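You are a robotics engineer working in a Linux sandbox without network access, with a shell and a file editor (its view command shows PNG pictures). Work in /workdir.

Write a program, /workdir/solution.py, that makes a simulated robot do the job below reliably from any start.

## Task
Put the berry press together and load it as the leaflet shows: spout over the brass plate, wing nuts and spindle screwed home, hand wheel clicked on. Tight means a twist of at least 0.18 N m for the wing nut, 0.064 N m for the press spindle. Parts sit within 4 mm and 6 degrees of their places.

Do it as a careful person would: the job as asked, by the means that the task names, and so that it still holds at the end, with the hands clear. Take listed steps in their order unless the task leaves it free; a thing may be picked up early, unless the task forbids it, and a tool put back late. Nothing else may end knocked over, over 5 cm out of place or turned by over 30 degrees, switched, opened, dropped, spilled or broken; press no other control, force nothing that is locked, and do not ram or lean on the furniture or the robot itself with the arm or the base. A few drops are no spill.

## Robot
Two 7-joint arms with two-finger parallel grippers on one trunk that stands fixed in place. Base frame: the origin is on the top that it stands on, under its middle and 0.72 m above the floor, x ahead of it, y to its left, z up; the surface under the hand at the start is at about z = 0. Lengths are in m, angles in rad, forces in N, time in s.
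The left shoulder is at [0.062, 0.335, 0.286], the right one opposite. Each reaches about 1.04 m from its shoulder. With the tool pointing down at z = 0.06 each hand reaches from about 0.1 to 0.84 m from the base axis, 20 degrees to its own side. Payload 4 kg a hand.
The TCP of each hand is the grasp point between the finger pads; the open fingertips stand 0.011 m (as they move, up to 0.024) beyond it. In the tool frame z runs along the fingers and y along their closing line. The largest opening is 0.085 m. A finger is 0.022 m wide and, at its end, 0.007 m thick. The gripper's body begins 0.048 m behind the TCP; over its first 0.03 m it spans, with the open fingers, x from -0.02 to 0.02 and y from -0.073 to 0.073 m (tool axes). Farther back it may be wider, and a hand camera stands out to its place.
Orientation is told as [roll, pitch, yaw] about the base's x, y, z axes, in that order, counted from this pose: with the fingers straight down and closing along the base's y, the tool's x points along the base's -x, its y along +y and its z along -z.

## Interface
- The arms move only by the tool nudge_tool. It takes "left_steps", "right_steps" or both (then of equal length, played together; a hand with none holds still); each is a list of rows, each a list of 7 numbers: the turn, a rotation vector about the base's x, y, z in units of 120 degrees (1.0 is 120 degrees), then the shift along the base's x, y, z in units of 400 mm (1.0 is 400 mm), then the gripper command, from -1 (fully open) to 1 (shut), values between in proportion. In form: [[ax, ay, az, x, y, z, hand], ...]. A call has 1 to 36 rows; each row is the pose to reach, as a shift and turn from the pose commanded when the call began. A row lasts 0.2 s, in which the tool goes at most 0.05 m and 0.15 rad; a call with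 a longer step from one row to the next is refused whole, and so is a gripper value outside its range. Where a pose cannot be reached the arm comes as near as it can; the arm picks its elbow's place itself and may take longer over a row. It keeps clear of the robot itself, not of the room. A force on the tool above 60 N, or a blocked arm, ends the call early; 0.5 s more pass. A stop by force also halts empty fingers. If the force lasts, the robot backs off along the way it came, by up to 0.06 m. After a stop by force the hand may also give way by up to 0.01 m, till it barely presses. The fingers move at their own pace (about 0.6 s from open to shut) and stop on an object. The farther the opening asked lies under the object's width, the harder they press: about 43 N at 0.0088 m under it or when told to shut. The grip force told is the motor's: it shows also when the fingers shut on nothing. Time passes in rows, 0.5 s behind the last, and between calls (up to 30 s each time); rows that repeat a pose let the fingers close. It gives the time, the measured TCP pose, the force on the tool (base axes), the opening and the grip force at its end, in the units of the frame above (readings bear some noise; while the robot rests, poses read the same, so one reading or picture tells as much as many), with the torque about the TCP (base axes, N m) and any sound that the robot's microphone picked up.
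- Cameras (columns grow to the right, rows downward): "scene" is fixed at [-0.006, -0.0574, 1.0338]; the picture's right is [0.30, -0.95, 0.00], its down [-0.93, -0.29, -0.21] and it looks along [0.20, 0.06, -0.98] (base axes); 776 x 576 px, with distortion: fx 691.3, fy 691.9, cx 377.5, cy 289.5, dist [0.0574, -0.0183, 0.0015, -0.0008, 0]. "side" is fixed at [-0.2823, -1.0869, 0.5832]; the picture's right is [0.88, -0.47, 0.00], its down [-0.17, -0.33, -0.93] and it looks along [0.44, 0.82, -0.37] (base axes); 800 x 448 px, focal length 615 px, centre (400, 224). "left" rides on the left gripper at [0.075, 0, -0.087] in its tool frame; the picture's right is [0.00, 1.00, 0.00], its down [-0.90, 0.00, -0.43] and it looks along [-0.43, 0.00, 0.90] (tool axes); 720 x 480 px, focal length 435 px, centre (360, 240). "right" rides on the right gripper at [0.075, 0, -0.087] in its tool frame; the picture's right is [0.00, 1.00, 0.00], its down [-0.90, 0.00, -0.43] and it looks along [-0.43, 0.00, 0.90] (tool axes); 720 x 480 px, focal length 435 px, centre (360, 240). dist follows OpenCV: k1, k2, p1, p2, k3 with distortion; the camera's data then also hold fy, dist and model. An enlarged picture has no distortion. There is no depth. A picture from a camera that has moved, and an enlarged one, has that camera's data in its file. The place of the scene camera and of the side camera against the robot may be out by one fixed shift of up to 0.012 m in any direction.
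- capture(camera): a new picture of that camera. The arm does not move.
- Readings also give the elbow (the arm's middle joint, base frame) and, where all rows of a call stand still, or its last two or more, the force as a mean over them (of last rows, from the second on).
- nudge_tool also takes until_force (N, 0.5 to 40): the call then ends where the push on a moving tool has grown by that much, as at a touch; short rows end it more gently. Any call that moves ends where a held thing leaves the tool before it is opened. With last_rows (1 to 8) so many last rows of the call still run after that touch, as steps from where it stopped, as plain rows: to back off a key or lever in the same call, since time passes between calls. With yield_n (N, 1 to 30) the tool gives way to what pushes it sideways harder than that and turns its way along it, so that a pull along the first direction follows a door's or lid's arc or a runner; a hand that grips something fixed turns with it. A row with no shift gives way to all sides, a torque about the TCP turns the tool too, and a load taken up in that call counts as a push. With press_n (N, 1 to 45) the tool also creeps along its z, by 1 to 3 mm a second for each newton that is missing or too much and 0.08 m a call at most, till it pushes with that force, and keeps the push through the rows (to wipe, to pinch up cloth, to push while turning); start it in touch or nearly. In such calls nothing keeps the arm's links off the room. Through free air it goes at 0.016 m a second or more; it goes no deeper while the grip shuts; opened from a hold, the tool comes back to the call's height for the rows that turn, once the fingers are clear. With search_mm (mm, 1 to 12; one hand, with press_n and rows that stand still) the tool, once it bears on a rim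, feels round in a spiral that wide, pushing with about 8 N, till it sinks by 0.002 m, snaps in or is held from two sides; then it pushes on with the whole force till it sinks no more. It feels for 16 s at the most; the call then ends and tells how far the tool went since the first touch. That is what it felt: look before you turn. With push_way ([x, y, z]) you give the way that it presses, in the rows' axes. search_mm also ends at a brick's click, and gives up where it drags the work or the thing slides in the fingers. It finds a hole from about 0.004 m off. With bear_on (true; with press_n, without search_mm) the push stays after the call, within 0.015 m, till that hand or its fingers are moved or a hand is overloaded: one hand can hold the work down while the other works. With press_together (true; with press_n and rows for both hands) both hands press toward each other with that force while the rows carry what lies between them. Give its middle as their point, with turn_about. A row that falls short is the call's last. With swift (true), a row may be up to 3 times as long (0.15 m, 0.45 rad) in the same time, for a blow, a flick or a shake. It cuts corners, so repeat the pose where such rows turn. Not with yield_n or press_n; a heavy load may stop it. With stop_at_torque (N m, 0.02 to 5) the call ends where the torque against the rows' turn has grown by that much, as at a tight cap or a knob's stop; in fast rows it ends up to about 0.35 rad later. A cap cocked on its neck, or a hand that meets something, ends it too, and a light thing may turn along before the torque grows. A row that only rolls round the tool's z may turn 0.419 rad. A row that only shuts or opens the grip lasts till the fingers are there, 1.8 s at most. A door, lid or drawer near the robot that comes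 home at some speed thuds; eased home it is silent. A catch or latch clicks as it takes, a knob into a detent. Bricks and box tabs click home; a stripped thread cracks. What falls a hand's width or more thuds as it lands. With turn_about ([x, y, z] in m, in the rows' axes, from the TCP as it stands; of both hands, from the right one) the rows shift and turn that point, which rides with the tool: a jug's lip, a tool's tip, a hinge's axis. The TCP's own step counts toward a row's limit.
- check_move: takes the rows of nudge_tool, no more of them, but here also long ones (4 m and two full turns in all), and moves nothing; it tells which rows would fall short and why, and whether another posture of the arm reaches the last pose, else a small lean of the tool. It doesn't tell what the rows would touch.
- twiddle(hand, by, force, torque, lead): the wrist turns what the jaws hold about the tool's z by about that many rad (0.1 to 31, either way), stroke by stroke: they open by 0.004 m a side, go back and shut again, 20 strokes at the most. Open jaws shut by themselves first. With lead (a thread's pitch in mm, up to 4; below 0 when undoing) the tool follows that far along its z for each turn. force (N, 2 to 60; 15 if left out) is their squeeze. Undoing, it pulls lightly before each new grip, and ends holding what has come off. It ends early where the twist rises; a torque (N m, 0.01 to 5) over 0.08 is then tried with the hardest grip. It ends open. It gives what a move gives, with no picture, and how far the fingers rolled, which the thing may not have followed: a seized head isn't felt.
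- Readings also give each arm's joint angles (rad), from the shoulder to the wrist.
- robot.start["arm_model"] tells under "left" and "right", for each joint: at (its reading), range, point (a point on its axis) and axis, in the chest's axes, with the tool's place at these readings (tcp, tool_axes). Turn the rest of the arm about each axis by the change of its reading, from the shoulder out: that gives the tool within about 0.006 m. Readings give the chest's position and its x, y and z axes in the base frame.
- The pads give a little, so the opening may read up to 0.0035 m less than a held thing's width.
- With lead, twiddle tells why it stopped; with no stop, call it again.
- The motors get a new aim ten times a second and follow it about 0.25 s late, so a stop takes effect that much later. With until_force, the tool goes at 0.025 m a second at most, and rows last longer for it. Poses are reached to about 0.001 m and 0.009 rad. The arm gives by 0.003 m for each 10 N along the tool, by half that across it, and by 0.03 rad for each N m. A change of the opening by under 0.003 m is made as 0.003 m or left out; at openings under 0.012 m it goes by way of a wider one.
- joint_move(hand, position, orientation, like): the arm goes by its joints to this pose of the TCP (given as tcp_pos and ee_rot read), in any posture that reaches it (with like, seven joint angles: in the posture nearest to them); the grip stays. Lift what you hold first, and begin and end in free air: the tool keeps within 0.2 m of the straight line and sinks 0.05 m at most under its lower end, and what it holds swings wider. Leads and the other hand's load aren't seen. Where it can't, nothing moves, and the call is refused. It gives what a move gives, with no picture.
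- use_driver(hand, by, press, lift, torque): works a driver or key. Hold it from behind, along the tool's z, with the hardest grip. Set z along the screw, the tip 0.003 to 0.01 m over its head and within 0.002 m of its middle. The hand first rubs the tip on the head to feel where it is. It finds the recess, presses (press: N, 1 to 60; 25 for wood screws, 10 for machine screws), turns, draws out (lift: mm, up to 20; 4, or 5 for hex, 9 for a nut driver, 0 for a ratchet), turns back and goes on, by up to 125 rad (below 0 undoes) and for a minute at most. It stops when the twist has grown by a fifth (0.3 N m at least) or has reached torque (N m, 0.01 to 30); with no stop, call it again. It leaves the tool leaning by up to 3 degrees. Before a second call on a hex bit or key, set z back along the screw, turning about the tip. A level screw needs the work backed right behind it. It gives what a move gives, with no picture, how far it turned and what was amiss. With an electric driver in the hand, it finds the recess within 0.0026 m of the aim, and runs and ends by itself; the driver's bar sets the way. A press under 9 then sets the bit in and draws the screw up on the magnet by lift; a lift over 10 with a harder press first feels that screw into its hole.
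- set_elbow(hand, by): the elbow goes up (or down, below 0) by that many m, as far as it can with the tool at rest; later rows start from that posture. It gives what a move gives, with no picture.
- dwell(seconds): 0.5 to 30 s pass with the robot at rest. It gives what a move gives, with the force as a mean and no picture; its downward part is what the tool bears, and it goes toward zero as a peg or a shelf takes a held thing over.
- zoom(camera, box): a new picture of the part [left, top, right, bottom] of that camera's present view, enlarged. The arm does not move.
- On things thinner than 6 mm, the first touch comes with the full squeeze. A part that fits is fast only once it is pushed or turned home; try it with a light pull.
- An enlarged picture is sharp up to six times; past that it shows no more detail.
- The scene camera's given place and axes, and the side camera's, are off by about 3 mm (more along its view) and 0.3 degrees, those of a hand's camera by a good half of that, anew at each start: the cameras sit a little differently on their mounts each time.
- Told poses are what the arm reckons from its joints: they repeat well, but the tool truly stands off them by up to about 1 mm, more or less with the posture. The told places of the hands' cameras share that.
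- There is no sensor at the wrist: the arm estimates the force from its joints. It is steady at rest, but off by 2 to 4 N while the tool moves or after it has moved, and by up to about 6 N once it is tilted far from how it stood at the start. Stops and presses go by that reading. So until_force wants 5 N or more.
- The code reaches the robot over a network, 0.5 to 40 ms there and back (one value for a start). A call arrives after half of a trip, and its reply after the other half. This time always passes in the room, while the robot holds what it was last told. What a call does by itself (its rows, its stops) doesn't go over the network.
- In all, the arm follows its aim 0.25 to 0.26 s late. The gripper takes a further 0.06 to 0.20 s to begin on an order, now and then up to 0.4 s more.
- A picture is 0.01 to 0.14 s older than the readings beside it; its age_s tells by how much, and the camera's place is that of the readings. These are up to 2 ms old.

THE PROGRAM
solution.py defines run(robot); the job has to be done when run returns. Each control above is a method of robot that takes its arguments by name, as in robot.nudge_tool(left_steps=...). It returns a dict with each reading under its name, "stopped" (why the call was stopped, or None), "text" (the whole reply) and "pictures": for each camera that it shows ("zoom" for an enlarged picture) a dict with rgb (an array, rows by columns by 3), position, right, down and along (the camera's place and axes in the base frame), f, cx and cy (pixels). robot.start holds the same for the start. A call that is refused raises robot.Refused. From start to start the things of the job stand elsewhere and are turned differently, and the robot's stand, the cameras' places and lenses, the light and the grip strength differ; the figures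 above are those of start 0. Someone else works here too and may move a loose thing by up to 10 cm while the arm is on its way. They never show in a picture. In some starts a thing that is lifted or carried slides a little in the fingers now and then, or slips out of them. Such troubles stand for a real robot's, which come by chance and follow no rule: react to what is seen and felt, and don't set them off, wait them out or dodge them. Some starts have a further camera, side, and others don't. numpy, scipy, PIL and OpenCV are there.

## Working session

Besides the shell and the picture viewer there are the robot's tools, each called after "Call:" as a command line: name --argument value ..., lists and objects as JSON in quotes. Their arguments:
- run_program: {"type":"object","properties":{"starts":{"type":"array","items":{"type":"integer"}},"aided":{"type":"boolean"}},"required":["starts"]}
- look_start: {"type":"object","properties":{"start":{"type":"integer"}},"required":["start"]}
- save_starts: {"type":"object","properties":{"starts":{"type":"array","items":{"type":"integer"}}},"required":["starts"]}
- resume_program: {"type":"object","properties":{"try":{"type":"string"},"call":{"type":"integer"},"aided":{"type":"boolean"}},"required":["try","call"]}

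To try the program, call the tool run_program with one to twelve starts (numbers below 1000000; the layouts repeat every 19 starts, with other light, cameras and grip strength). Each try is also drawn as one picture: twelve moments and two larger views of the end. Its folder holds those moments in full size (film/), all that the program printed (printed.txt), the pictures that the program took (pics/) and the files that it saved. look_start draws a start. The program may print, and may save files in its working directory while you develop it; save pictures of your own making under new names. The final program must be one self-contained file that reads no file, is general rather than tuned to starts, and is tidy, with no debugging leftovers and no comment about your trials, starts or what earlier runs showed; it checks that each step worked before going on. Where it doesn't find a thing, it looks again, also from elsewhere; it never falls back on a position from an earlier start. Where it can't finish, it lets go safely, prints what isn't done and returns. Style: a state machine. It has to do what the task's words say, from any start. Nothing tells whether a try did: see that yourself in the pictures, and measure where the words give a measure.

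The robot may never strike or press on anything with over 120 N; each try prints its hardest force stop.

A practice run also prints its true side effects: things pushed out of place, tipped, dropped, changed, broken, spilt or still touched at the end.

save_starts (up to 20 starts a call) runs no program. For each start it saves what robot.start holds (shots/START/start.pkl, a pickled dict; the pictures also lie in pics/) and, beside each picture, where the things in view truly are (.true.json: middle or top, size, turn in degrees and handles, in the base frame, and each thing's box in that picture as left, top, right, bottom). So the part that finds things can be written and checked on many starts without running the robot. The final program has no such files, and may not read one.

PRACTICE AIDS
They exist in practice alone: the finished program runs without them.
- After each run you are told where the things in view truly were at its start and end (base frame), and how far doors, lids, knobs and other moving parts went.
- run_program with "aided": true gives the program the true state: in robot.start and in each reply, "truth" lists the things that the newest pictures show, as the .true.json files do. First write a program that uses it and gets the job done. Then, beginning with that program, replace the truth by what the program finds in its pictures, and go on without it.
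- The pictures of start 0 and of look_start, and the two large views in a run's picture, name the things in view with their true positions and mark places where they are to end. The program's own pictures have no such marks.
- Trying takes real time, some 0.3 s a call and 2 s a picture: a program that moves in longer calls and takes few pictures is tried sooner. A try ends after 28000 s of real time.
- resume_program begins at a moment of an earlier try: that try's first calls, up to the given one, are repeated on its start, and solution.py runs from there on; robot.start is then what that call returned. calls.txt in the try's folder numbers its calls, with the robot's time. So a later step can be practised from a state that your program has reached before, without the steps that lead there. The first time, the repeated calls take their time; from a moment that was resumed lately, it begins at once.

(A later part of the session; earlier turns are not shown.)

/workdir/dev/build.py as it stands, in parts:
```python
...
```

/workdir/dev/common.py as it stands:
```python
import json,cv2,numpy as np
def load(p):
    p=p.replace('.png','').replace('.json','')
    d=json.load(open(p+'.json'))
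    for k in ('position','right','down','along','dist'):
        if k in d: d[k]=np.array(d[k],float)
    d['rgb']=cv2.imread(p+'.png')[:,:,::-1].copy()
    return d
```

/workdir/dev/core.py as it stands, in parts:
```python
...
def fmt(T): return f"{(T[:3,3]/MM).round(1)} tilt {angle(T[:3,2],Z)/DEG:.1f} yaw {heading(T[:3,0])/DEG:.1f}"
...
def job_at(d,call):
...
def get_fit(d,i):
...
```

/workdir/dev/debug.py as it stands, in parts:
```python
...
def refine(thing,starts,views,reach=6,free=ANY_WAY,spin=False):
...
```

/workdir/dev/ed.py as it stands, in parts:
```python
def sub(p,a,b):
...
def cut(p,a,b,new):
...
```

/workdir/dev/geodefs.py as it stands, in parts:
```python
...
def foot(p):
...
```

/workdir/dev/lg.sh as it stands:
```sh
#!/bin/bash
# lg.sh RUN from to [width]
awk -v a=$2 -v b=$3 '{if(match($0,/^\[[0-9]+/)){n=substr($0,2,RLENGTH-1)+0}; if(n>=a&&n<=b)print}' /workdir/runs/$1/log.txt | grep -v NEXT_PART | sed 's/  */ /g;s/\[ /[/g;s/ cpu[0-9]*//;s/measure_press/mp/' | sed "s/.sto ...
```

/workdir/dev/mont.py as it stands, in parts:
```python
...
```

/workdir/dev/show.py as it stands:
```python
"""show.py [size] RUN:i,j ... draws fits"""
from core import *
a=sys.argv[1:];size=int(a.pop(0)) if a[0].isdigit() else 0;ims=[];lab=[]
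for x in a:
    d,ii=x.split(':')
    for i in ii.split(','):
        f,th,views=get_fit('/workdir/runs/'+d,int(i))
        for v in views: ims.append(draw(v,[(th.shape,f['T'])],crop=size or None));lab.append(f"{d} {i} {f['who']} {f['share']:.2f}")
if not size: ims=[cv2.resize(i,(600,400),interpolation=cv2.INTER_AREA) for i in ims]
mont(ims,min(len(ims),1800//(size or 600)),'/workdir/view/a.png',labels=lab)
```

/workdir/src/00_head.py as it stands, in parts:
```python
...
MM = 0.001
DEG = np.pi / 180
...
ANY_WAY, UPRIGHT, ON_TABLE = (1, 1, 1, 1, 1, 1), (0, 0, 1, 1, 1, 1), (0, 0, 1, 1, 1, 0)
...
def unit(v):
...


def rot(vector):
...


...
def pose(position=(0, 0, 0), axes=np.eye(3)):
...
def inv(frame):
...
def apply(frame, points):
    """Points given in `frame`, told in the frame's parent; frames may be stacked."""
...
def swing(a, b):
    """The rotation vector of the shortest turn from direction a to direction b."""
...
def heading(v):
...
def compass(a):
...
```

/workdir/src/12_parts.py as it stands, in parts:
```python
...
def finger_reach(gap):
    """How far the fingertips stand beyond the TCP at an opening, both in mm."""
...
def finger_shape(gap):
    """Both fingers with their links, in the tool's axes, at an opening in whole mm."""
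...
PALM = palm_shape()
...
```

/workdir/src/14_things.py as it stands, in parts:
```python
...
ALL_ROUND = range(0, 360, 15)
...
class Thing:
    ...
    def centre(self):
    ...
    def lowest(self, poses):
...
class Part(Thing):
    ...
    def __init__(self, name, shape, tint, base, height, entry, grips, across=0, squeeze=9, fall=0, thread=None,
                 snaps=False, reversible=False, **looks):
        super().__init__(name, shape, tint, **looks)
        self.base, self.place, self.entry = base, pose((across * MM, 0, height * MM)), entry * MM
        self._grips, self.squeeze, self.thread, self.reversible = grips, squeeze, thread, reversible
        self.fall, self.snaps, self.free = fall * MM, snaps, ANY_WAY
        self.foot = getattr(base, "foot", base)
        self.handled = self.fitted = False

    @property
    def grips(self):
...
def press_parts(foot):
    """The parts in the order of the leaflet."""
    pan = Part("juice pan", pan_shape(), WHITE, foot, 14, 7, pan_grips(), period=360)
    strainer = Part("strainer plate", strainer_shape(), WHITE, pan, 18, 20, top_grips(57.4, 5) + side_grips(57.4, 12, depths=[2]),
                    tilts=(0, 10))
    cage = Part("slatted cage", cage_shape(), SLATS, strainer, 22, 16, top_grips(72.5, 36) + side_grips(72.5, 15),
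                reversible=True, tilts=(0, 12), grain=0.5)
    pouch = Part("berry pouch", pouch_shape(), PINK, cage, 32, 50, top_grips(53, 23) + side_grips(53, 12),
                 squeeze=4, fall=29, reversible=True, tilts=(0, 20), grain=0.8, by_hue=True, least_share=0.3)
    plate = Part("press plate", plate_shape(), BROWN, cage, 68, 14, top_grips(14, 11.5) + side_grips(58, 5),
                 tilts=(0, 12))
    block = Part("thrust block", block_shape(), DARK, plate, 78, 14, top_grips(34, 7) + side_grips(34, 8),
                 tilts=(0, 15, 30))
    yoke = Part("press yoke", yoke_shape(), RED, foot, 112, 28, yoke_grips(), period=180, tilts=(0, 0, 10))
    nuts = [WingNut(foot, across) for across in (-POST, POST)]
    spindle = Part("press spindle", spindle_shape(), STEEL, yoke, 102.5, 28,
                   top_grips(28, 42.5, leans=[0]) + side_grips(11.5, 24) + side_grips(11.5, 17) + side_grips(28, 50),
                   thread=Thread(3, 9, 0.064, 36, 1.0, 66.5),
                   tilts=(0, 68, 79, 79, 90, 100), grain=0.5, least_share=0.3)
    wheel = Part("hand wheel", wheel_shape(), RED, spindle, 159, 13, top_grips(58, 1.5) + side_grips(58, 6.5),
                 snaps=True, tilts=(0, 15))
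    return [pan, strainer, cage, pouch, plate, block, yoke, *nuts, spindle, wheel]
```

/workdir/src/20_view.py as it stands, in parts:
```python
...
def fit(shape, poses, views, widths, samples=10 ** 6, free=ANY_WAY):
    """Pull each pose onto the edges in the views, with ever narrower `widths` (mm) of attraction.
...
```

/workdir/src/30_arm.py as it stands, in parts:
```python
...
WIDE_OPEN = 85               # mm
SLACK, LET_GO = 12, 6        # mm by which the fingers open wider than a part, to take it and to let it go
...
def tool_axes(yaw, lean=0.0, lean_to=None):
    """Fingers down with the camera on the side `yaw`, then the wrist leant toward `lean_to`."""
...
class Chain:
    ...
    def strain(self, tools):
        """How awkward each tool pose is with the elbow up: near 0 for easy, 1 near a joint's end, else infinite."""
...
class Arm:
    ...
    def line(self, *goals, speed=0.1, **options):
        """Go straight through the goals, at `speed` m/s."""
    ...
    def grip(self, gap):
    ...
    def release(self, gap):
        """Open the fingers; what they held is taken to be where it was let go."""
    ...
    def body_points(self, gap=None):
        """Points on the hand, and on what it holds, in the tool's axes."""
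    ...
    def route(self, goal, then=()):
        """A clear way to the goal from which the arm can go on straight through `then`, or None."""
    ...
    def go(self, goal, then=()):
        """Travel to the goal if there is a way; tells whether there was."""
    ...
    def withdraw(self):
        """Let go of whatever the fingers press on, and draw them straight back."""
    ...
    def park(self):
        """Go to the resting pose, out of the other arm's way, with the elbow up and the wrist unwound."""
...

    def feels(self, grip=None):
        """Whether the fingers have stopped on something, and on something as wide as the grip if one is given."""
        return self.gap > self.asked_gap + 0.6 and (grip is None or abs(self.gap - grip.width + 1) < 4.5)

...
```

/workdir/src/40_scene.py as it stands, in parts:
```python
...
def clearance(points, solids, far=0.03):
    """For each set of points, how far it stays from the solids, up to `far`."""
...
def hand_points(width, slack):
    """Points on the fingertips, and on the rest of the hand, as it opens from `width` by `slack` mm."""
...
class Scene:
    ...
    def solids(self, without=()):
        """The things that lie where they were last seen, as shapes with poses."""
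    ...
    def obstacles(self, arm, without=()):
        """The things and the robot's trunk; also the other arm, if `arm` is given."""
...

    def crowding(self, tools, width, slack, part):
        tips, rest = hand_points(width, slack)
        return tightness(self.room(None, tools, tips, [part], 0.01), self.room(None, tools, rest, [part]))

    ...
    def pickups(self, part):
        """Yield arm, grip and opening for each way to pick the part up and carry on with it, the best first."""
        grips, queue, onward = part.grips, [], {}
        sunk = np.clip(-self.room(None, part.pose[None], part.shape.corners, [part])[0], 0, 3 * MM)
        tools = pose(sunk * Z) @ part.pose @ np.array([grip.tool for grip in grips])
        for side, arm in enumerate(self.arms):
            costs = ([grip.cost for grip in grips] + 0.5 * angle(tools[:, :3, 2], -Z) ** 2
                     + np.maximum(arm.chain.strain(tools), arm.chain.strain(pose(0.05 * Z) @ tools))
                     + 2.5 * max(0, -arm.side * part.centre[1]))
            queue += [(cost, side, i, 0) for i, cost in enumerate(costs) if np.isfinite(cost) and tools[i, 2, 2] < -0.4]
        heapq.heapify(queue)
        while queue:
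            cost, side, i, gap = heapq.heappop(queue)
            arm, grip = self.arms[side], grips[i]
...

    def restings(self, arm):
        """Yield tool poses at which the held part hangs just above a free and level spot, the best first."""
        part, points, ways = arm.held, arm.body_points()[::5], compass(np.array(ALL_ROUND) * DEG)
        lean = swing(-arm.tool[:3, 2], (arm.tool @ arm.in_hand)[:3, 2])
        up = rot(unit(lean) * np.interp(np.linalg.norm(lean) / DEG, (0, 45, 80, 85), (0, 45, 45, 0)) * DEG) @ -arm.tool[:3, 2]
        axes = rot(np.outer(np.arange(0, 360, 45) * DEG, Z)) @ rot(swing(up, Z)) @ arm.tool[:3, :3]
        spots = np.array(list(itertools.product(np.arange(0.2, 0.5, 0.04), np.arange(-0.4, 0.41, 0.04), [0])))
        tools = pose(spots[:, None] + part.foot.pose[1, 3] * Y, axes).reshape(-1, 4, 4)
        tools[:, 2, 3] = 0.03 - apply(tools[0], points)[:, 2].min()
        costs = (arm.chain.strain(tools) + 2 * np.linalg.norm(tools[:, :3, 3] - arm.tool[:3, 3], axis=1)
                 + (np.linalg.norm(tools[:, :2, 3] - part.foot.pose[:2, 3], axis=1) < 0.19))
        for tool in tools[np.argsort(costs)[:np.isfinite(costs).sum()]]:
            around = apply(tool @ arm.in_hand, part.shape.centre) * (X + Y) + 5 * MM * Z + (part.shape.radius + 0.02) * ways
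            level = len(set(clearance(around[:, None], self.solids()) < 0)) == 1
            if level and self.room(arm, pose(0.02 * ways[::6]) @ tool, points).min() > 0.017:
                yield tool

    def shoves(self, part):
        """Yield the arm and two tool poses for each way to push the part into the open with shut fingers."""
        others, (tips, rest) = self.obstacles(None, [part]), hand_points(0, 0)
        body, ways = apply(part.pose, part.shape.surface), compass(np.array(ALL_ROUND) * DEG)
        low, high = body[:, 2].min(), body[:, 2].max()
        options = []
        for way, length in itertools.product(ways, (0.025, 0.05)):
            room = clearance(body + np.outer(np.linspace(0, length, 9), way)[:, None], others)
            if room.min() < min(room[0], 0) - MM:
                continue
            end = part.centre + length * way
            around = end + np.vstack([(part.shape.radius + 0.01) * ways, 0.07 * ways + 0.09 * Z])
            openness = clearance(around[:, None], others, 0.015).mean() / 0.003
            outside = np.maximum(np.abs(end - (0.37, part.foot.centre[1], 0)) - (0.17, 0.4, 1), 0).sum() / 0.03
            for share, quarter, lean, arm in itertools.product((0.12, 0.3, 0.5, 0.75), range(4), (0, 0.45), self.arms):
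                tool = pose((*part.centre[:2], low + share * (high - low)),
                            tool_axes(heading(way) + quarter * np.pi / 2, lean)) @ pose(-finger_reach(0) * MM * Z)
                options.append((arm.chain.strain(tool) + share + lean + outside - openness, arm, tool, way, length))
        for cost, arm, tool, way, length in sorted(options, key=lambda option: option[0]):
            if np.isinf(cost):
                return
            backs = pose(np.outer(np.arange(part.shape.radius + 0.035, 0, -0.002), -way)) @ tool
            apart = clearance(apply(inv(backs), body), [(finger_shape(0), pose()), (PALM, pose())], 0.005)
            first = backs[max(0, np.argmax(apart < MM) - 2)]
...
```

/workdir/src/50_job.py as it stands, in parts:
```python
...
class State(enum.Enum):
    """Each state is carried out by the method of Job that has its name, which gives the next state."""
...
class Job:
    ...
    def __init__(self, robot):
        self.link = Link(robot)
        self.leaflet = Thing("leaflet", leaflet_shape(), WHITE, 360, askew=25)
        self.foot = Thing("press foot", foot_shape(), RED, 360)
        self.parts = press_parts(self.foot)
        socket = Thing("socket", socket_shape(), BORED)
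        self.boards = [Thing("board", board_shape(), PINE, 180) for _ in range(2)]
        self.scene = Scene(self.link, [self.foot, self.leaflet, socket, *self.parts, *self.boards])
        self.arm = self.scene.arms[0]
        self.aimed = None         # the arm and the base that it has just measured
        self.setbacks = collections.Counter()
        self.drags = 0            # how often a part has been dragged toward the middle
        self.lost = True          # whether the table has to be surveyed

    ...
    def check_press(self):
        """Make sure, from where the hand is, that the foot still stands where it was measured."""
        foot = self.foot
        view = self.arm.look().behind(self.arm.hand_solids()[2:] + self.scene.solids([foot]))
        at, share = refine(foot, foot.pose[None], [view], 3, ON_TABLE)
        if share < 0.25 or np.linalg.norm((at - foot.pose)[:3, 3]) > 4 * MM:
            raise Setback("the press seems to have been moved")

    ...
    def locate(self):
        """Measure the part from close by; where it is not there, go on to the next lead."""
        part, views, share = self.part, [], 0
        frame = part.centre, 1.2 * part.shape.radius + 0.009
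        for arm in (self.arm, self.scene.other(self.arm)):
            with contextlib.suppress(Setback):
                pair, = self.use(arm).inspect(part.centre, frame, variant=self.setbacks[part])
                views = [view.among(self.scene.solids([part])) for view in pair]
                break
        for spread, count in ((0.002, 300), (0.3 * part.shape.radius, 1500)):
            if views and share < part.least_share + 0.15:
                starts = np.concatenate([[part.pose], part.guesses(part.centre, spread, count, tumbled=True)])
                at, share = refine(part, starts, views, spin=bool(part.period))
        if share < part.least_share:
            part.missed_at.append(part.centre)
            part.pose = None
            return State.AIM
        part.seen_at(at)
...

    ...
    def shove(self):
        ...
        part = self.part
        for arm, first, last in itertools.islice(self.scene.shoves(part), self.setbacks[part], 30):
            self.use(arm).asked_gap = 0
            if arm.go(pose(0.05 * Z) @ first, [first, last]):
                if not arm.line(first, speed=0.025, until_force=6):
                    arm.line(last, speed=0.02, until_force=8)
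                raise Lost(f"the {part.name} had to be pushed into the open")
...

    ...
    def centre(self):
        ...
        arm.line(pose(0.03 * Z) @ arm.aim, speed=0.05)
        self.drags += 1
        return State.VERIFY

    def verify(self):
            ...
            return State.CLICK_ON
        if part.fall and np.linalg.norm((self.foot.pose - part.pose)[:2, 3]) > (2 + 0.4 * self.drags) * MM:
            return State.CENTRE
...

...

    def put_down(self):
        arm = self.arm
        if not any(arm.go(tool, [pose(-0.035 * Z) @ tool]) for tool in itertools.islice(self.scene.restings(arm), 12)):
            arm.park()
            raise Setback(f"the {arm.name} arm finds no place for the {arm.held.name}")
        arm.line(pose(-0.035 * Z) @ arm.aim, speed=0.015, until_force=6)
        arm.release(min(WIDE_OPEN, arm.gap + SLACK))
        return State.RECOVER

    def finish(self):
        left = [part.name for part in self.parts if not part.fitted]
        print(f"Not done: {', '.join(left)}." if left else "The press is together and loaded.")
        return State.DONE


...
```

```bash
cd /workdir/dev; cat ed.py; cat > e.py <<'E'
from ed import *
p='src/40_scene.py'
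s=open('/workdir/'+p).read()
i=s.index('    def restings(self, arm):')
s=s[:i]+'''    def restings(self, arm):
        """Yield tool poses at which the held part hangs just above a free spot: the level ones, then the others."""
        part, points, ways = arm.held, arm.body_points()[::5], compass(np.arange(4) * np.pi / 2)
        lean = swing(-arm.tool[:3, 2], (arm.tool @ arm.in_hand)[:3, 2])
        up = rot(unit(lean) * np.interp(np.linalg.norm(lean) / DEG, (0, 45, 80, 85), (0, 45, 45, 0)) * DEG) @ -arm.tool[:3, 2]
        axes = rot(np.outer(np.arange(0, 360, 45) * DEG, Z)) @ rot(swing(up, Z)) @ arm.tool[:3, :3]
        spots = np.array(list(itertools.product(np.arange(0.2, 0.5, 0.04), np.arange(-0.4, 0.41, 0.04), [0])))
        tools = pose(spots[:, None] + part.foot.pose[1, 3] * Y, axes).reshape(-1, 4, 4)
        tools[:, 2, 3] = 0.03 - apply(tools[0], points)[:, 2].min()
        costs = (arm.chain.strain(tools) + 2 * np.linalg.norm(tools[:, :3, 3] - arm.tool[:3, 3], axis=1)
                 + (np.linalg.norm(tools[:, :2, 3] - part.foot.pose[:2, 3], axis=1) < 0.19))
        uneven = []
        for tool in tools[np.argsort(costs)[:np.isfinite(costs).sum()]]:
            nearby = pose(0.02 * ways) @ tool
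            if self.room(arm, nearby, points).min() > 0.013:
                below = apply(nearby @ arm.in_hand, part.shape.corners).reshape(-1, 1, 3) * (X + Y) + 5 * MM * Z
                if len(set(clearance(below, self.solids()) < 0)) == 1:
                    yield tool
                else:
                    uneven.append(tool)
        yield from uneven

    def shoves(self, part):
        """Yield the arm and two tool poses for each way to push the part into the open with shut fingers.

        The ways that touch no other part come first.
        """
        yield from self._shoves(part, [part])
        yield from self._shoves(part, [thing for thing in self.things if isinstance(thing, Part) and not thing.fitted])

    def _shoves(self, part, loose):
        others, fixed, (tips, rest) = self.obstacles(None, [part]), self.obstacles(None, loose), hand_points(0, 0)
        body, ways = apply(self.borne(part), part.shape.surface), compass(np.array(ALL_ROUND) * DEG)
        low, high = body[:, 2].min(), body[:, 2].max()
        styles = np.array(list(itertools.product((0.12, 0.3, 0.5, 0.72), np.arange(8) * 45 * DEG, (0, 0.45))))
        hands = np.array([pose((low + share * (high - low)) * Z, tool_axes(yaw, lean)) for share, yaw, lean in styles])
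        awkward = styles[:, 0] + 0.7 * np.abs(np.sin(2 * styles[:, 1])) + styles[:, 2]
        options = []
        for way, length in itertools.product(ways, (0.025, 0.05)):
            room = clearance(body + np.outer(np.linspace(0, length, 9), way)[:, None], fixed, 0.015)
            if room.min() < min(room[0], 0) - MM:
                continue
            end = part.centre + length * way
            around = end + np.vstack([(part.shape.radius + 0.01) * ways, 0.07 * ways + 0.09 * Z])
            openness = clearance(around[:, None], others, 0.015).mean() / 0.003 + room.mean() / 0.008
            outside = np.maximum(np.abs(end - (0.37, part.foot.centre[1], 0)) - (0.17, 0.4, 1), 0).sum() / 0.03
            tools = pose(part.centre * (X + Y), rot(heading(way) * Z)) @ hands @ pose(-finger_reach(0) * MM * Z)
            for arm in self.arms:
                costs = arm.chain.strain(tools) + awkward + outside - openness
                options += [(cost, arm, tool, way, length) for cost, tool in zip(costs, tools) if np.isfinite(cost)]
        for _, arm, tool, way, length in sorted(options, key=lambda option: option[0]):
            backs = pose(np.outer(np.arange(part.shape.radius + 0.035, 0, -0.002), -way)) @ tool
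            apart = clearance(apply(inv(backs), body), [(finger_shape(0), pose()), (PALM, pose())], 0.005)
            first = backs[max(0, np.argmax(apart < MM) - 2)]
            sweep = pose(np.outer(np.linspace(0, length + 0.005, 6), way)) @ first
            if (apart.min() < -2.5 * MM and self.room(None, sweep, tips, loose).min() > 0.8 * MM
                    and self.room(None, sweep, rest, loose).min() > 3 * MM):
                yield arm, first, sweep[-1]


'''
open('/workdir/'+p,'w').write(s)
sub(p,'''        sunk = np.clip(-self.room(None, part.pose[None], part.shape.corners, [part])[0], 0, 3 * MM)
        tools = pose(sunk * Z) @ part.pose @ np.array([grip.tool for grip in grips])
''','''        tools = self.borne(part) @ np.array([grip.tool for grip in grips])
''')
sub(p,'''    def crowding(self''','''    def borne(self, part):
        """The part's pose, raised by what it seems to be sunk in whatever it lies on."""
        return pose(np.clip(-self.room(None, part.pose[None], part.shape.corners, [part])[0], 0, 3 * MM) * Z) @ part.pose

    def crowding(self''')
p='src/50_job.py'
sub(p,"itertools.islice(self.scene.shoves(part), self.setbacks[part], 30):","itertools.islice(self.scene.shoves(part), part.shoved ** 2, part.shoved ** 2 + 30):")
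sub(p,"""                if not arm.line(first, speed=0.025, until_force=6):
""","""                part.shoved += 1
                if not arm.line(first, speed=0.025, until_force=6):
""")
sub('src/14_things.py',"        self.handled = self.fitted = False\n","        self.handled = self.fitted = False\n        self.shoved = 0           # how often it has been pushed about\n")
sub(p,"""        self.drags += 1
""","""        part.shoved += 1
""")
sub(p,"0.4 * self.drags","0.4 * part.shoved")
sub(p,"        self.drags = 0            # how often a part has been dragged toward the middle\n","")
cut(p,'    def put_down(self):','        left = [part','''    def put_down(self):
        arm = self.arm
        if not any(arm.go(tool, [pose(-0.035 * Z) @ tool]) for tool in itertools.islice(self.scene.restings(arm), 0, 60, 3)):
            arm.park()
        arm.set_down()
        return State.RECOVER

    def finish(self):
        for arm in self.scene.arms:
            if arm.held:
                with contextlib.suppress(Setback):
                    arm.set_down()
                    arm.withdraw()
''')
sub('src/30_arm.py','''    def feels(self''','''    def set_down(self):
        """Lower the held part till it bears on something, and let go."""
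        height = apply(self.aim, self.body_points())[:, 2].min()
        self.line(pose(-(height + 0.005) * Z) @ self.aim, speed=0.015, until_force=6)
        self.release(min(WIDE_OPEN, self.gap + SLACK))

    def feels(self''')
E
python e.py; tail -32 ../src/50_job.py
cat > t32.py <<'E'
from core import *
for x in sys.argv[1:]:
    d,c=x.split(':');job=job_at('../runs/'+d,int(c));part=job.part;t0=time.time()
    print(x,fmt(part.pose),[(((l-f)[:2,3]/MM).round(),round(apply(f,finger_reach(0)*MM*Z)[2]/MM,1),round(heading(f[:3,0])/DEG)) for a,f,l in itertools.islice(job.scene._shoves(part,[part]),4)],round(time.time()-t0,1))
E
python t32.py 025_start43:398 025_start43:574 025_start43:700 025_start42:613
cat > t33.py <<'E'
from core import *
job=job_at('../runs/025_start56',399);a=job.arm;t0=time.time()
print([(t.name,(t.pose[:3,3]/MM).round()) for t in job.boards])
for t in itertools.islice(job.scene.restings(a),0,18,3): print(fmt(t@a.in_hand),a.route(t,[pose(-.035*Z)@t]) is not None,round(time.time()-t0,1))
E
python t33.py; ./lg.sh 025_start42 600 680 200 | grep -v "nudge_tool .* {} \[\]" | head -24
```

```text
def sub(p,a,b):
    p='/workdir/'+p;s=open(p).read(); assert s.count(a)==1,(p,a,s.count(a)); open(p,'w').write(s.replace(a,b))
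def cut(p,a,b,new):
    p='/workdir/'+p;s=open(p).read(); i=s.index(a); j=s.index(b,i) if b else len(s); open(p,'w').write(s[:i]+new+s[j:])
                self.arm = arm
                return State.PUT_DOWN
            if arm.held:
                arm.release(WIDE_OPEN if arm.tool[2, 3] > 0.2 else arm.gap)
                self.part.pose, self.lost = None, True
            if not arm.parked:
                arm.withdraw()
                arm.park()
        if self.setbacks[self.part] >= self.MOST_SETBACKS:
            return State.FINISH
        return State.SURVEY if self.lost else State.NEXT_PART

    def put_down(self):
        arm = self.arm
        if not any(arm.go(tool, [pose(-0.035 * Z) @ tool]) for tool in itertools.islice(self.scene.restings(arm), 0, 60, 3)):
            arm.park()
        arm.set_down()
        return State.RECOVER

    def finish(self):
        for arm in self.scene.arms:
            if arm.held:
                with contextlib.suppress(Setback):
                    arm.set_down()
                    arm.withdraw()
        left = [part.name for part in self.parts if not part.fitted]
        print(f"Not done: {', '.join(left)}." if left else "The press is together and loaded.")
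        return State.DONE


def run(robot):
    Job(robot).run()
025_start43:398 [ 503.5 -343.5    6.4] tilt 89.5 yaw 75.9 [(array([26., 15.]), np.float64(11.6), 30), (array([48., 27.]), np.float64(11.6), 30), (array([26., 15.]), np.float64(11.6), -60), (array([48., 27.]), np.float64(11.6), -60)] 0.6
025_start43:574 [ 504.  -354.8    7.1] tilt 90.1 yaw 42.8 [] 2.2
025_start43:700 [ 504.4 -355.4    7.3] tilt 90.8 yaw -137.3 [] 2.2
025_start42:613 [ 439.4 -344.    -0.2] tilt 96.6 yaw -96.9 [] 13.1
[('board', array([362., 326.,   0.])), ('board', array([ 357., -195.,    0.]))]
[439.5  97.5  30. ] tilt 0.0 yaw -113.2 True 0.2
[359.  298.1  30. ] tilt 0.0 yaw -158.2 True 1.4
[440.5  99.1  30. ] tilt 0.0 yaw 66.8 True 2.3
[399.5  97.5  30. ] tilt 0.0 yaw -113.2 True 2.6
[400.2  97.3  30. ] tilt 0.0 yaw -68.2 True 3.0
[399.2 138.8  30. ] tilt 0.0 yaw 156.8 True 3.4
[608 t873] LOCATE PRESS SPINDLE right
 fit123 locate press spindle s 0.42 d [0.8 -0.4 1.9] r [-0.6 -93.3 -14.2] at [455.3 -324.9 22. ] tilt 98.9 yaw 171.7 err [0.3 -0.6 -0.2] ttilt 99
 fit124 locate press spindle s 0.64 d [19.8 14.1 -19. ] r [75.2 -76.7 51.8] at [439.4 -344. -0.2] tilt 96.6 yaw -96.9 err [19.3 14. -21.1] ttilt 99
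[613 t877] PICK PRESS SPINDLE right
[613 t877] SHOVE PRESS SPINDLE right
 [613] SETBACK in shove press spindle: no hand can get at the press spindle
[613 t877] RECOVER PRESS SPINDLE right
[616 t896] SURVEY PRESS SPINDLE right
 found press spindle [454. -324.8 26.1] tilt 103.6 yaw 73.4 err 0 true [0.454, -0.358, 0.017] 99 leads [20]
[654 t932] AIM PRESS SPINDLE left
 fit125 mp press foot s 0.57 d [-0.6 -0.3 -2.2] r [0. 0. 0.1] at [323.3 19.6 -2.2] tilt 0.0 yaw -90.1 err [-0.7 -0.4 -2.7] ttilt 0
 fit126 mp press yoke s 0.70 d [0. 0.5 -0.4] r [-0. -1.3 0.1] at [323.8 19. 111.5] tilt 0.6 yaw 89.9 err [-0.2 0. -0.8] ttilt 0
[663 t957] LOCATE PRESS SPINDLE right
 fit127 locate press spindle s 0.35 d [0.9 -0.5 -0.8] r [3.3 169.2 35.3] at [455.5 -324.9 23.2] tilt 100.0 yaw -139.3 err [0.5 -0.4 0.3] ttilt 99
 fit128 locate press spindle s 0.26 d [-11.8 15.9 -34. ] r [147.5 64.9 -51.7] at [462.2 -367.9 -24.9] tilt 74.8 yaw 22.1 err [-12.2 15.9 -32.9] ttilt 99
[668 t962] AIM PRESS SPINDLE right
[668 t962] LOCATE PRESS SPINDLE right
 fit129 locate press spindle s 0.18 d [-4.6 7. 3.5] r [6.7 69.7 -23.2] at [466.4 -344.6 44.2] tilt 175.9 yaw 141.6 err [12. 11. -6.8] ttilt 99
 fit130 locate press spindle s 0.36 d [-16. -4.3 11.3] r [97. -103.4 -81.7] at [455.6 -324.7 23.8] tilt 100.0 yaw -14.7 err [0.6 -0.3 0.9] ttilt 99
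[673 t972] PICK PRESS SPINDLE right
 take right w 11.5 cost 1.65 final False lean 90 worldlean 12 q [-0. 0.65 0.27 1.85 -0.42 0.86 -1.05]
 fit131 take press spindle s 0.49 d [0.4 -1.1 0. ] r [0. 0. 0.] at [455.2 -325.6 23.2] tilt 100.0 yaw -14.7 err [0.1 -1.1 0.3] ttilt 99
 # 677 nudge_tool right {'until_force': 8} [] z 39.3 F [-1.7 -0.2 0.4] M [-0.03 -0.23 0.06] gap 23.5 grip 0.0 q7 -1.023
 fit132 _see_held press spindle s 0.42 d [0.3 -0.1 0. ] r [-0. 0. -0.] at [455.8 -325.7 23.2] tilt 100.1 yaw -15.1 err [0.7 -1.2 0.3] ttilt 99
```

```bash
cd /workdir/dev; python show.py 450 025_start42:123,127,130,124
```

```text
(no output)
```

View /workdir/view/a.png

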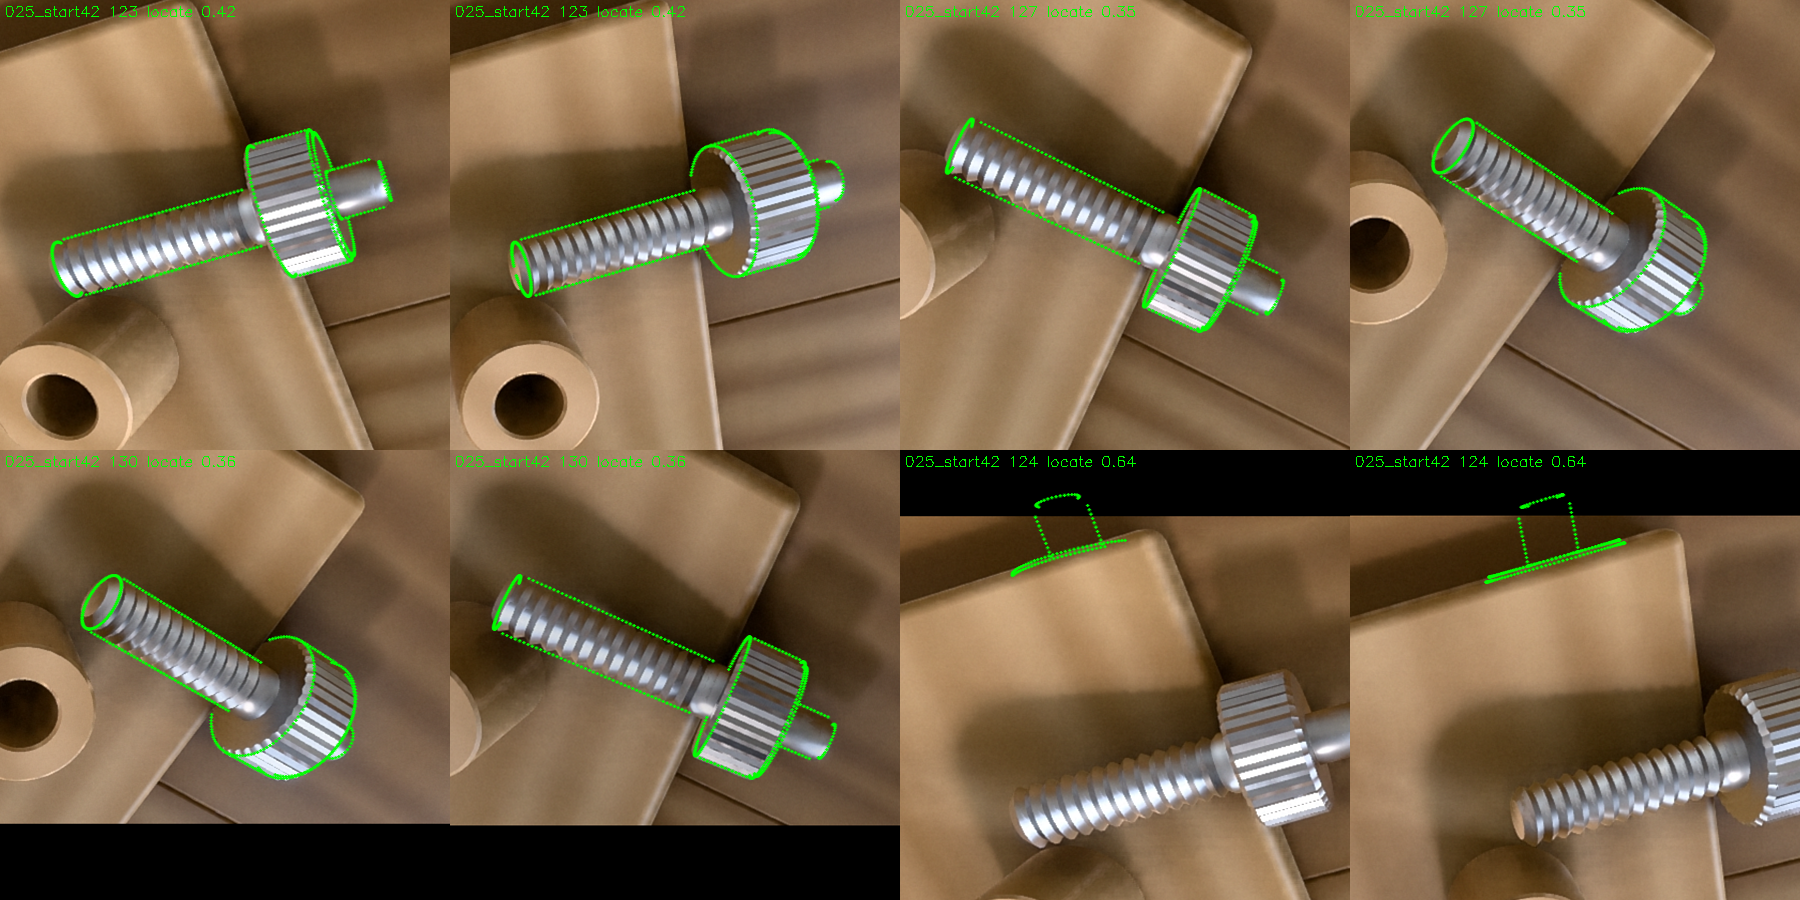

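```bash
cd /workdir/dev; cat > e.py <<'E'
from ed import *
p='src/50_job.py'
cut(p,'        part, views, share = self.part, [], 0','        frame =','        part, views, at, share = self.part, [], None, 0\n')
sub(p,"""                at, share = refine(part, starts, views, spin=bool(part.period))
""","""                seen, merit = refine(part, starts, views, spin=bool(part.period))
                if merit > share and part.lowest(seen) > -6 * MM:
                    at, share = seen, merit
""")
sub(p,"""        at, share = refine(foot, foot.pose[None], [view], 3, ON_TABLE)
""","""        (at,), (share,) = fit(foot.shape, foot.pose[None], [view], (3, 2, 1.5, 1, 1, 0.6, 0.4, 0.4), free=ON_TABLE)
""")
sub('src/14_things.py',"grain=0.5, least_share=0.3)","grain=0.5, least_share=0.27)")
p='src/40_scene.py'
cut(p,"        styles = np.array","        options = []\n        for way, length",'''        styles = np.array(list(itertools.product(
            (0.12, 0.3, 0.5, 0.72), np.arange(8) * 45 * DEG, (0, 0.45), (0, -8 * MM, 8 * MM))))
        hands = np.array([pose((0, aside, low + share * (high - low)), tool_axes(yaw, lean))
                          for share, yaw, lean, aside in styles])
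        awkward = np.abs(styles) @ (1, 0, 1, 100) + 0.7 * np.abs(np.sin(2 * styles[:, 1]))
''')
E
python e.py; python t32.py 025_start43:398 025_start43:574 025_start43:700
cat > t34.py <<'E'
from core import *
R=[]
for d in sorted(glob.glob('../runs/025_*')):
    F=pickle.load(open(d+'/fits.pkl','rb'))[0]
    for i,f in enumerate(F):
        if f['who']!='check_press': continue
        f,th,views=get_fit(d,i);r=[]
        for off in ((0,0,0),(.02,0,0),(0,.02,0),(.05,.05,0)):
            T0=pose(off)@f['start']
            (at,),(s,)=fit(th.shape,T0[None],views,(3,2,1.5,1,1,.6,.4,.4),free=ON_TABLE);r+=[s,np.linalg.norm((at-T0)[:3,3])/MM]
        R.append(r)
R=np.array(R);print(np.sort(R[:,0])[:6],np.sort(R[:,1])[-6:])
for k in (2,4,6): print(np.percentile(R[:,k],[50,90,100]),[np.mean((R[:,k]<t)|(R[:,k+1]>4)) for t in(.25,.33)])
E
python t34.py
```

```text
025_start43:398 [ 503.5 -343.5    6.4] tilt 89.5 yaw 75.9 [(array([26., 15.]), np.float64(11.6), 30), (array([48., 27.]), np.float64(11.6), 30), (array([26., 15.]), np.float64(11.6), -60), (array([48., 27.]), np.float64(11.6), -60)] 0.6
025_start43:574 [ 504.  -354.8    7.1] tilt 90.1 yaw 42.8 [] 6.4
025_start43:700 [ 504.4 -355.4    7.3] tilt 90.8 yaw -137.3 [] 6.2
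[0.338 0.364 0.431 0.461 0.474 0.479] [1.29  1.392 1.554 1.625 1.741 1.92 ]
[0.109 0.192 0.319] [np.float64(0.984), np.float64(1.0)]
[0.145 0.256 0.464] [np.float64(0.904), np.float64(0.984)]
[0.06  0.119 0.323] [np.float64(1.0), np.float64(1.0)]
```

```bash
cd /workdir/dev; cat > t35.py <<'E'
from core import *
job=job_at('../runs/025_start43',574);part=job.part;self=job.scene;tips,rest=hand_points(0,0)
body=apply(self.borne(part),part.shape.surface);low,high=body[:,2].min(),body[:,2].max();print(low,high,part.centre)
for w in (30,60,90):
  way=compass(w*DEG)
  for yaw in (0,45,90,135):
   for aside in (0,.008,.014):
    tool=pose(part.centre*(X+Y),rot(w*DEG*Z))@pose((0,aside,low+.72*(high-low)),tool_axes(yaw*DEG))@pose(-finger_reach(0)*MM*Z)
    backs = pose(np.outer(np.arange(part.shape.radius + 0.035, 0, -0.002), -way)) @ tool
    apart = clearance(apply(inv(backs), body), [(finger_shape(0), pose()), (PALM, pose())], 0.005)
    first = backs[max(0, np.argmax(apart < MM) - 2)]
    sweep = pose(np.outer(np.linspace(0, .03, 6), way)) @ first
    print(w,yaw,aside,np.round(np.array([apart.min(),self.room(None,sweep,tips,[part]).min(),self.room(None,sweep,rest,[part]).min()])/MM,1),(first[:2,3]/MM).round())
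E
python t35.py
```

```text
0.0 0.01599056108805797 [ 0.511 -0.362  0.007]
30 0 0 [-3.1 -6.1  2.2] [ 489. -374.]
30 0 0.008 [-3.2 -3.3  6. ] [ 485. -367.]
30 0 0.014 [-3.1  1.5 10.3] [ 482. -362.]
30 45 0 [-3.5 -6.1  1.3] [ 489. -374.]
30 45 0.008 [-3.5 -2.5  4.9] [ 487. -366.]
30 45 0.014 [-3.5  1.5 11. ] [ 489. -358.]
30 90 0 [-3.5 -5.9 -0.7] [ 493. -372.]
30 90 0.008 [-3.5 -1.2  3.9] [ 489. -365.]
30 90 0.014 [-3.4  1.5  8.8] [ 486. -360.]
30 135 0 [-3.5 -6.   1.2] [ 491. -373.]
30 135 0.008 [-3.5 -4.8  3.2] [ 485. -367.]
30 135 0.014 [-3.4  1.2  7.1] [ 484. -361.]
60 0 0 [-3.3 -6.1  0.8] [ 499. -381.]
60 0 0.008 [-3.1 -6.   1.5] [ 492. -377.]
60 0 0.014 [-3.2 -5.9  2. ] [ 488. -373.]
60 45 0 [-3.4 -6.1 -0.9] [ 499. -381.]
60 45 0.008 [-3.2 -5.9  0.5] [ 493. -376.]
60 45 0.014 [-3.2 -3.   2.9] [ 491. -368.]
60 90 0 [-3.2 -6.1  0.7] [ 501. -378.]
60 90 0.008 [-3.3 -6.1  0.5] [ 494. -374.]
60 90 0.014 [-3.3 -5.6  0.6] [ 489. -371.]
60 135 0 [-3.5 -6.1 -0.8] [ 501. -378.]
60 135 0.008 [-3.5 -6.1  0.3] [ 493. -376.]
60 135 0.014 [-3.1 -6.1  3.4] [ 488. -373.]
90 0 0 [-3.1 -5.3  1.9] [ 511. -383.]
90 0 0.008 [-3.5 -6.1 -1.5] [ 503. -383.]
90 0 0.014 [-2.7 -5.9  0.2] [ 497. -379.]
90 45 0 [-3.4 -5.1  0.9] [ 511. -383.]
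90 45 0.008 [-3.3 -6.1  1.8] [ 503. -379.]
90 45 0.014 [-1.8 -6.1  0.5] [ 497. -373.]
90 90 0 [-3.2 -5.4  2. ] [ 511. -379.]
90 90 0.008 [-3.2 -6.  -1.3] [ 503. -379.]
90 90 0.014 [-3.1 -6.1  1. ] [ 497. -379.]
90 135 0 [-3.3 -5.2  5. ] [ 511. -377.]
90 135 0.008 [-3.4 -6.1  1.4] [ 503. -385.]
90 135 0.014 [-3.1 -5.9  0.2] [ 497. -379.]
```

```bash
cd /workdir/dev; cat > e.py <<'E'
from ed import *
p='src/40_scene.py'
cut(p,"        low, high = body[:, 2].min()","        options = []\n        for way, length",'''        shares, yaws, leans, asides = np.transpose(list(itertools.product(
            (0.12, 0.3, 0.5, 0.72), np.arange(8) * 45 * DEG, (0, 0.45), (0, -6 * MM, 6 * MM))))
        heights = body[:, 2].min() + shares * np.ptp(body[:, 2])
        targets = [(*body[body[:, 2] > height, :2].mean(0), height) for height in heights]
        hands = pose(np.outer(asides, Y), list(map(tool_axes, yaws, leans))) @ pose(-finger_reach(0) * MM * Z)
        awkward = shares + 0.7 * np.abs(np.sin(2 * yaws)) + leans + 100 * np.abs(asides)
''')
sub(p,"pose(part.centre * (X + Y), rot(heading(way) * Z)) @ hands @ pose(-finger_reach(0) * MM * Z)","pose(targets, rot(heading(way) * Z)) @ hands")
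E
python e.py; python t32.py 025_start43:398 025_start43:574 025_start43:700; cd ..;  python dev/build.py runs/025_start43 574
```

```text
025_start43:398 [ 503.5 -343.5    6.4] tilt 89.5 yaw 75.9 [(array([39., 39.]), np.float64(11.6), -45), (array([21., 21.]), np.float64(11.6), -45), (array([26., 15.]), np.float64(11.6), 30), (array([48., 28.]), np.float64(11.6), 30)] 0.6
025_start43:574 [ 504.  -354.8    7.1] tilt 90.1 yaw 42.8 [] 5.2
025_start43:700 [ 504.4 -355.4    7.3] tilt 90.8 yaw -137.3 [] 5.9
resume 574 recover
```

Call:
resume_program --try "025_start43" --call 574 --aided true

```text
start 43: the program ran to its end; ended at 1996 s after 782 calls; force stops 0; side effects: none; picture: runs/027_start43/film.png
truly, at the start (base frame, m): press foot middle [0.362, -0.056, 0.07], turned 96.0 degrees; juice pan middle [0.423, 0.163, 0.022], turned -171.0 degrees; strainer plate middle [0.168, 0.149, 0.007], turned -50.0 degrees; slatted cage middle [0.209, 0.289, 0.038], turned 52.0 degrees; berry pouch middle [0.225, -0.185, 0.028], turned -114.0 degrees; press plate middle [0.191, -0.405, 0.017], turned 136.0 degrees; thrust block middle [0.183, -0.301, 0.011], turned 27.0 degrees; press yoke middle [0.328, -0.397, 0.019], turned 98.0 degrees; wing nut middle [0.512, -0.347, 0.008], turned 76.0 degrees; wing nut middle [0.443, -0.276, 0.02], turned -166.0 degrees; press spindle middle [0.507, -0.384, 0.019], turned 18.0 degrees; hand wheel middle [0.447, 0.344, 0.019], turned 7.0 degrees; berry press leaflet middle [0.618, -0.032, 0.133], turned -89.0 degrees; left berry press parts board middle [0.361, 0.244, 0.005], turned -91.0 degrees; right berry press parts board middle [0.357, -0.295, 0.019], turned -90.0 degrees
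truly, at the end (base frame, m): press foot middle [0.362, -0.056, 0.07], turned 96.0 degrees; juice pan middle [0.367, -0.054, 0.026], turned 97.0 degrees; strainer plate middle [0.354, -0.056, 0.025], turned -15.0 degrees; slatted cage middle [0.354, -0.056, 0.052], turned 140.0 degrees; berry pouch middle [0.352, -0.058, 0.05], turned -100.0 degrees; press plate middle [0.355, -0.057, 0.08], turned -167.0 degrees; thrust block middle [0.355, -0.056, 0.089], turned -40.0 degrees; press yoke middle [0.355, -0.058, 0.121], turned -84.0 degrees; wing nut middle [0.347, 0.012, 0.133], turned -129.0 degrees; wing nut middle [0.362, -0.126, 0.133], turned -37.0 degrees; press spindle middle [0.355, -0.058, 0.137], turned 36.0 degrees; hand wheel middle [0.355, -0.058, 0.169], turned -64.0 degrees; berry press leaflet middle [0.618, -0.032, 0.133], turned -89.0 degrees; right berry press parts board middle [0.357, -0.295, 0.019], turned -90.0 degrees; left berry press parts board middle [0.361, 0.244, 0.005], turned -91.0 degrees
591 shove Setback: the wing nut had to be pushed into the open.
649 shove Setback: the wing nut had to be pushed into the open.
707 shove Setback: the wing nut had to be pushed into the open.
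766 shove Setback: the wing nut had to be pushed into the open.
823 shove Setback: the wing nut had to be pushed into the open.
880 shove Setback: the wing nut had to be pushed into the open.
939 shove Setback: the wing nut had to be pushed into the open.
1153 hand_over Setback: the fingers met something on the way to the press spindle.
1263 carry Setback: the left arm did not arrive (stopped in row 4 (left hand): the held thing left the tool; the commanded pose is now the measured one).
The press is together and loaded.
fitted 11/11 real 1761 cpu 272
```

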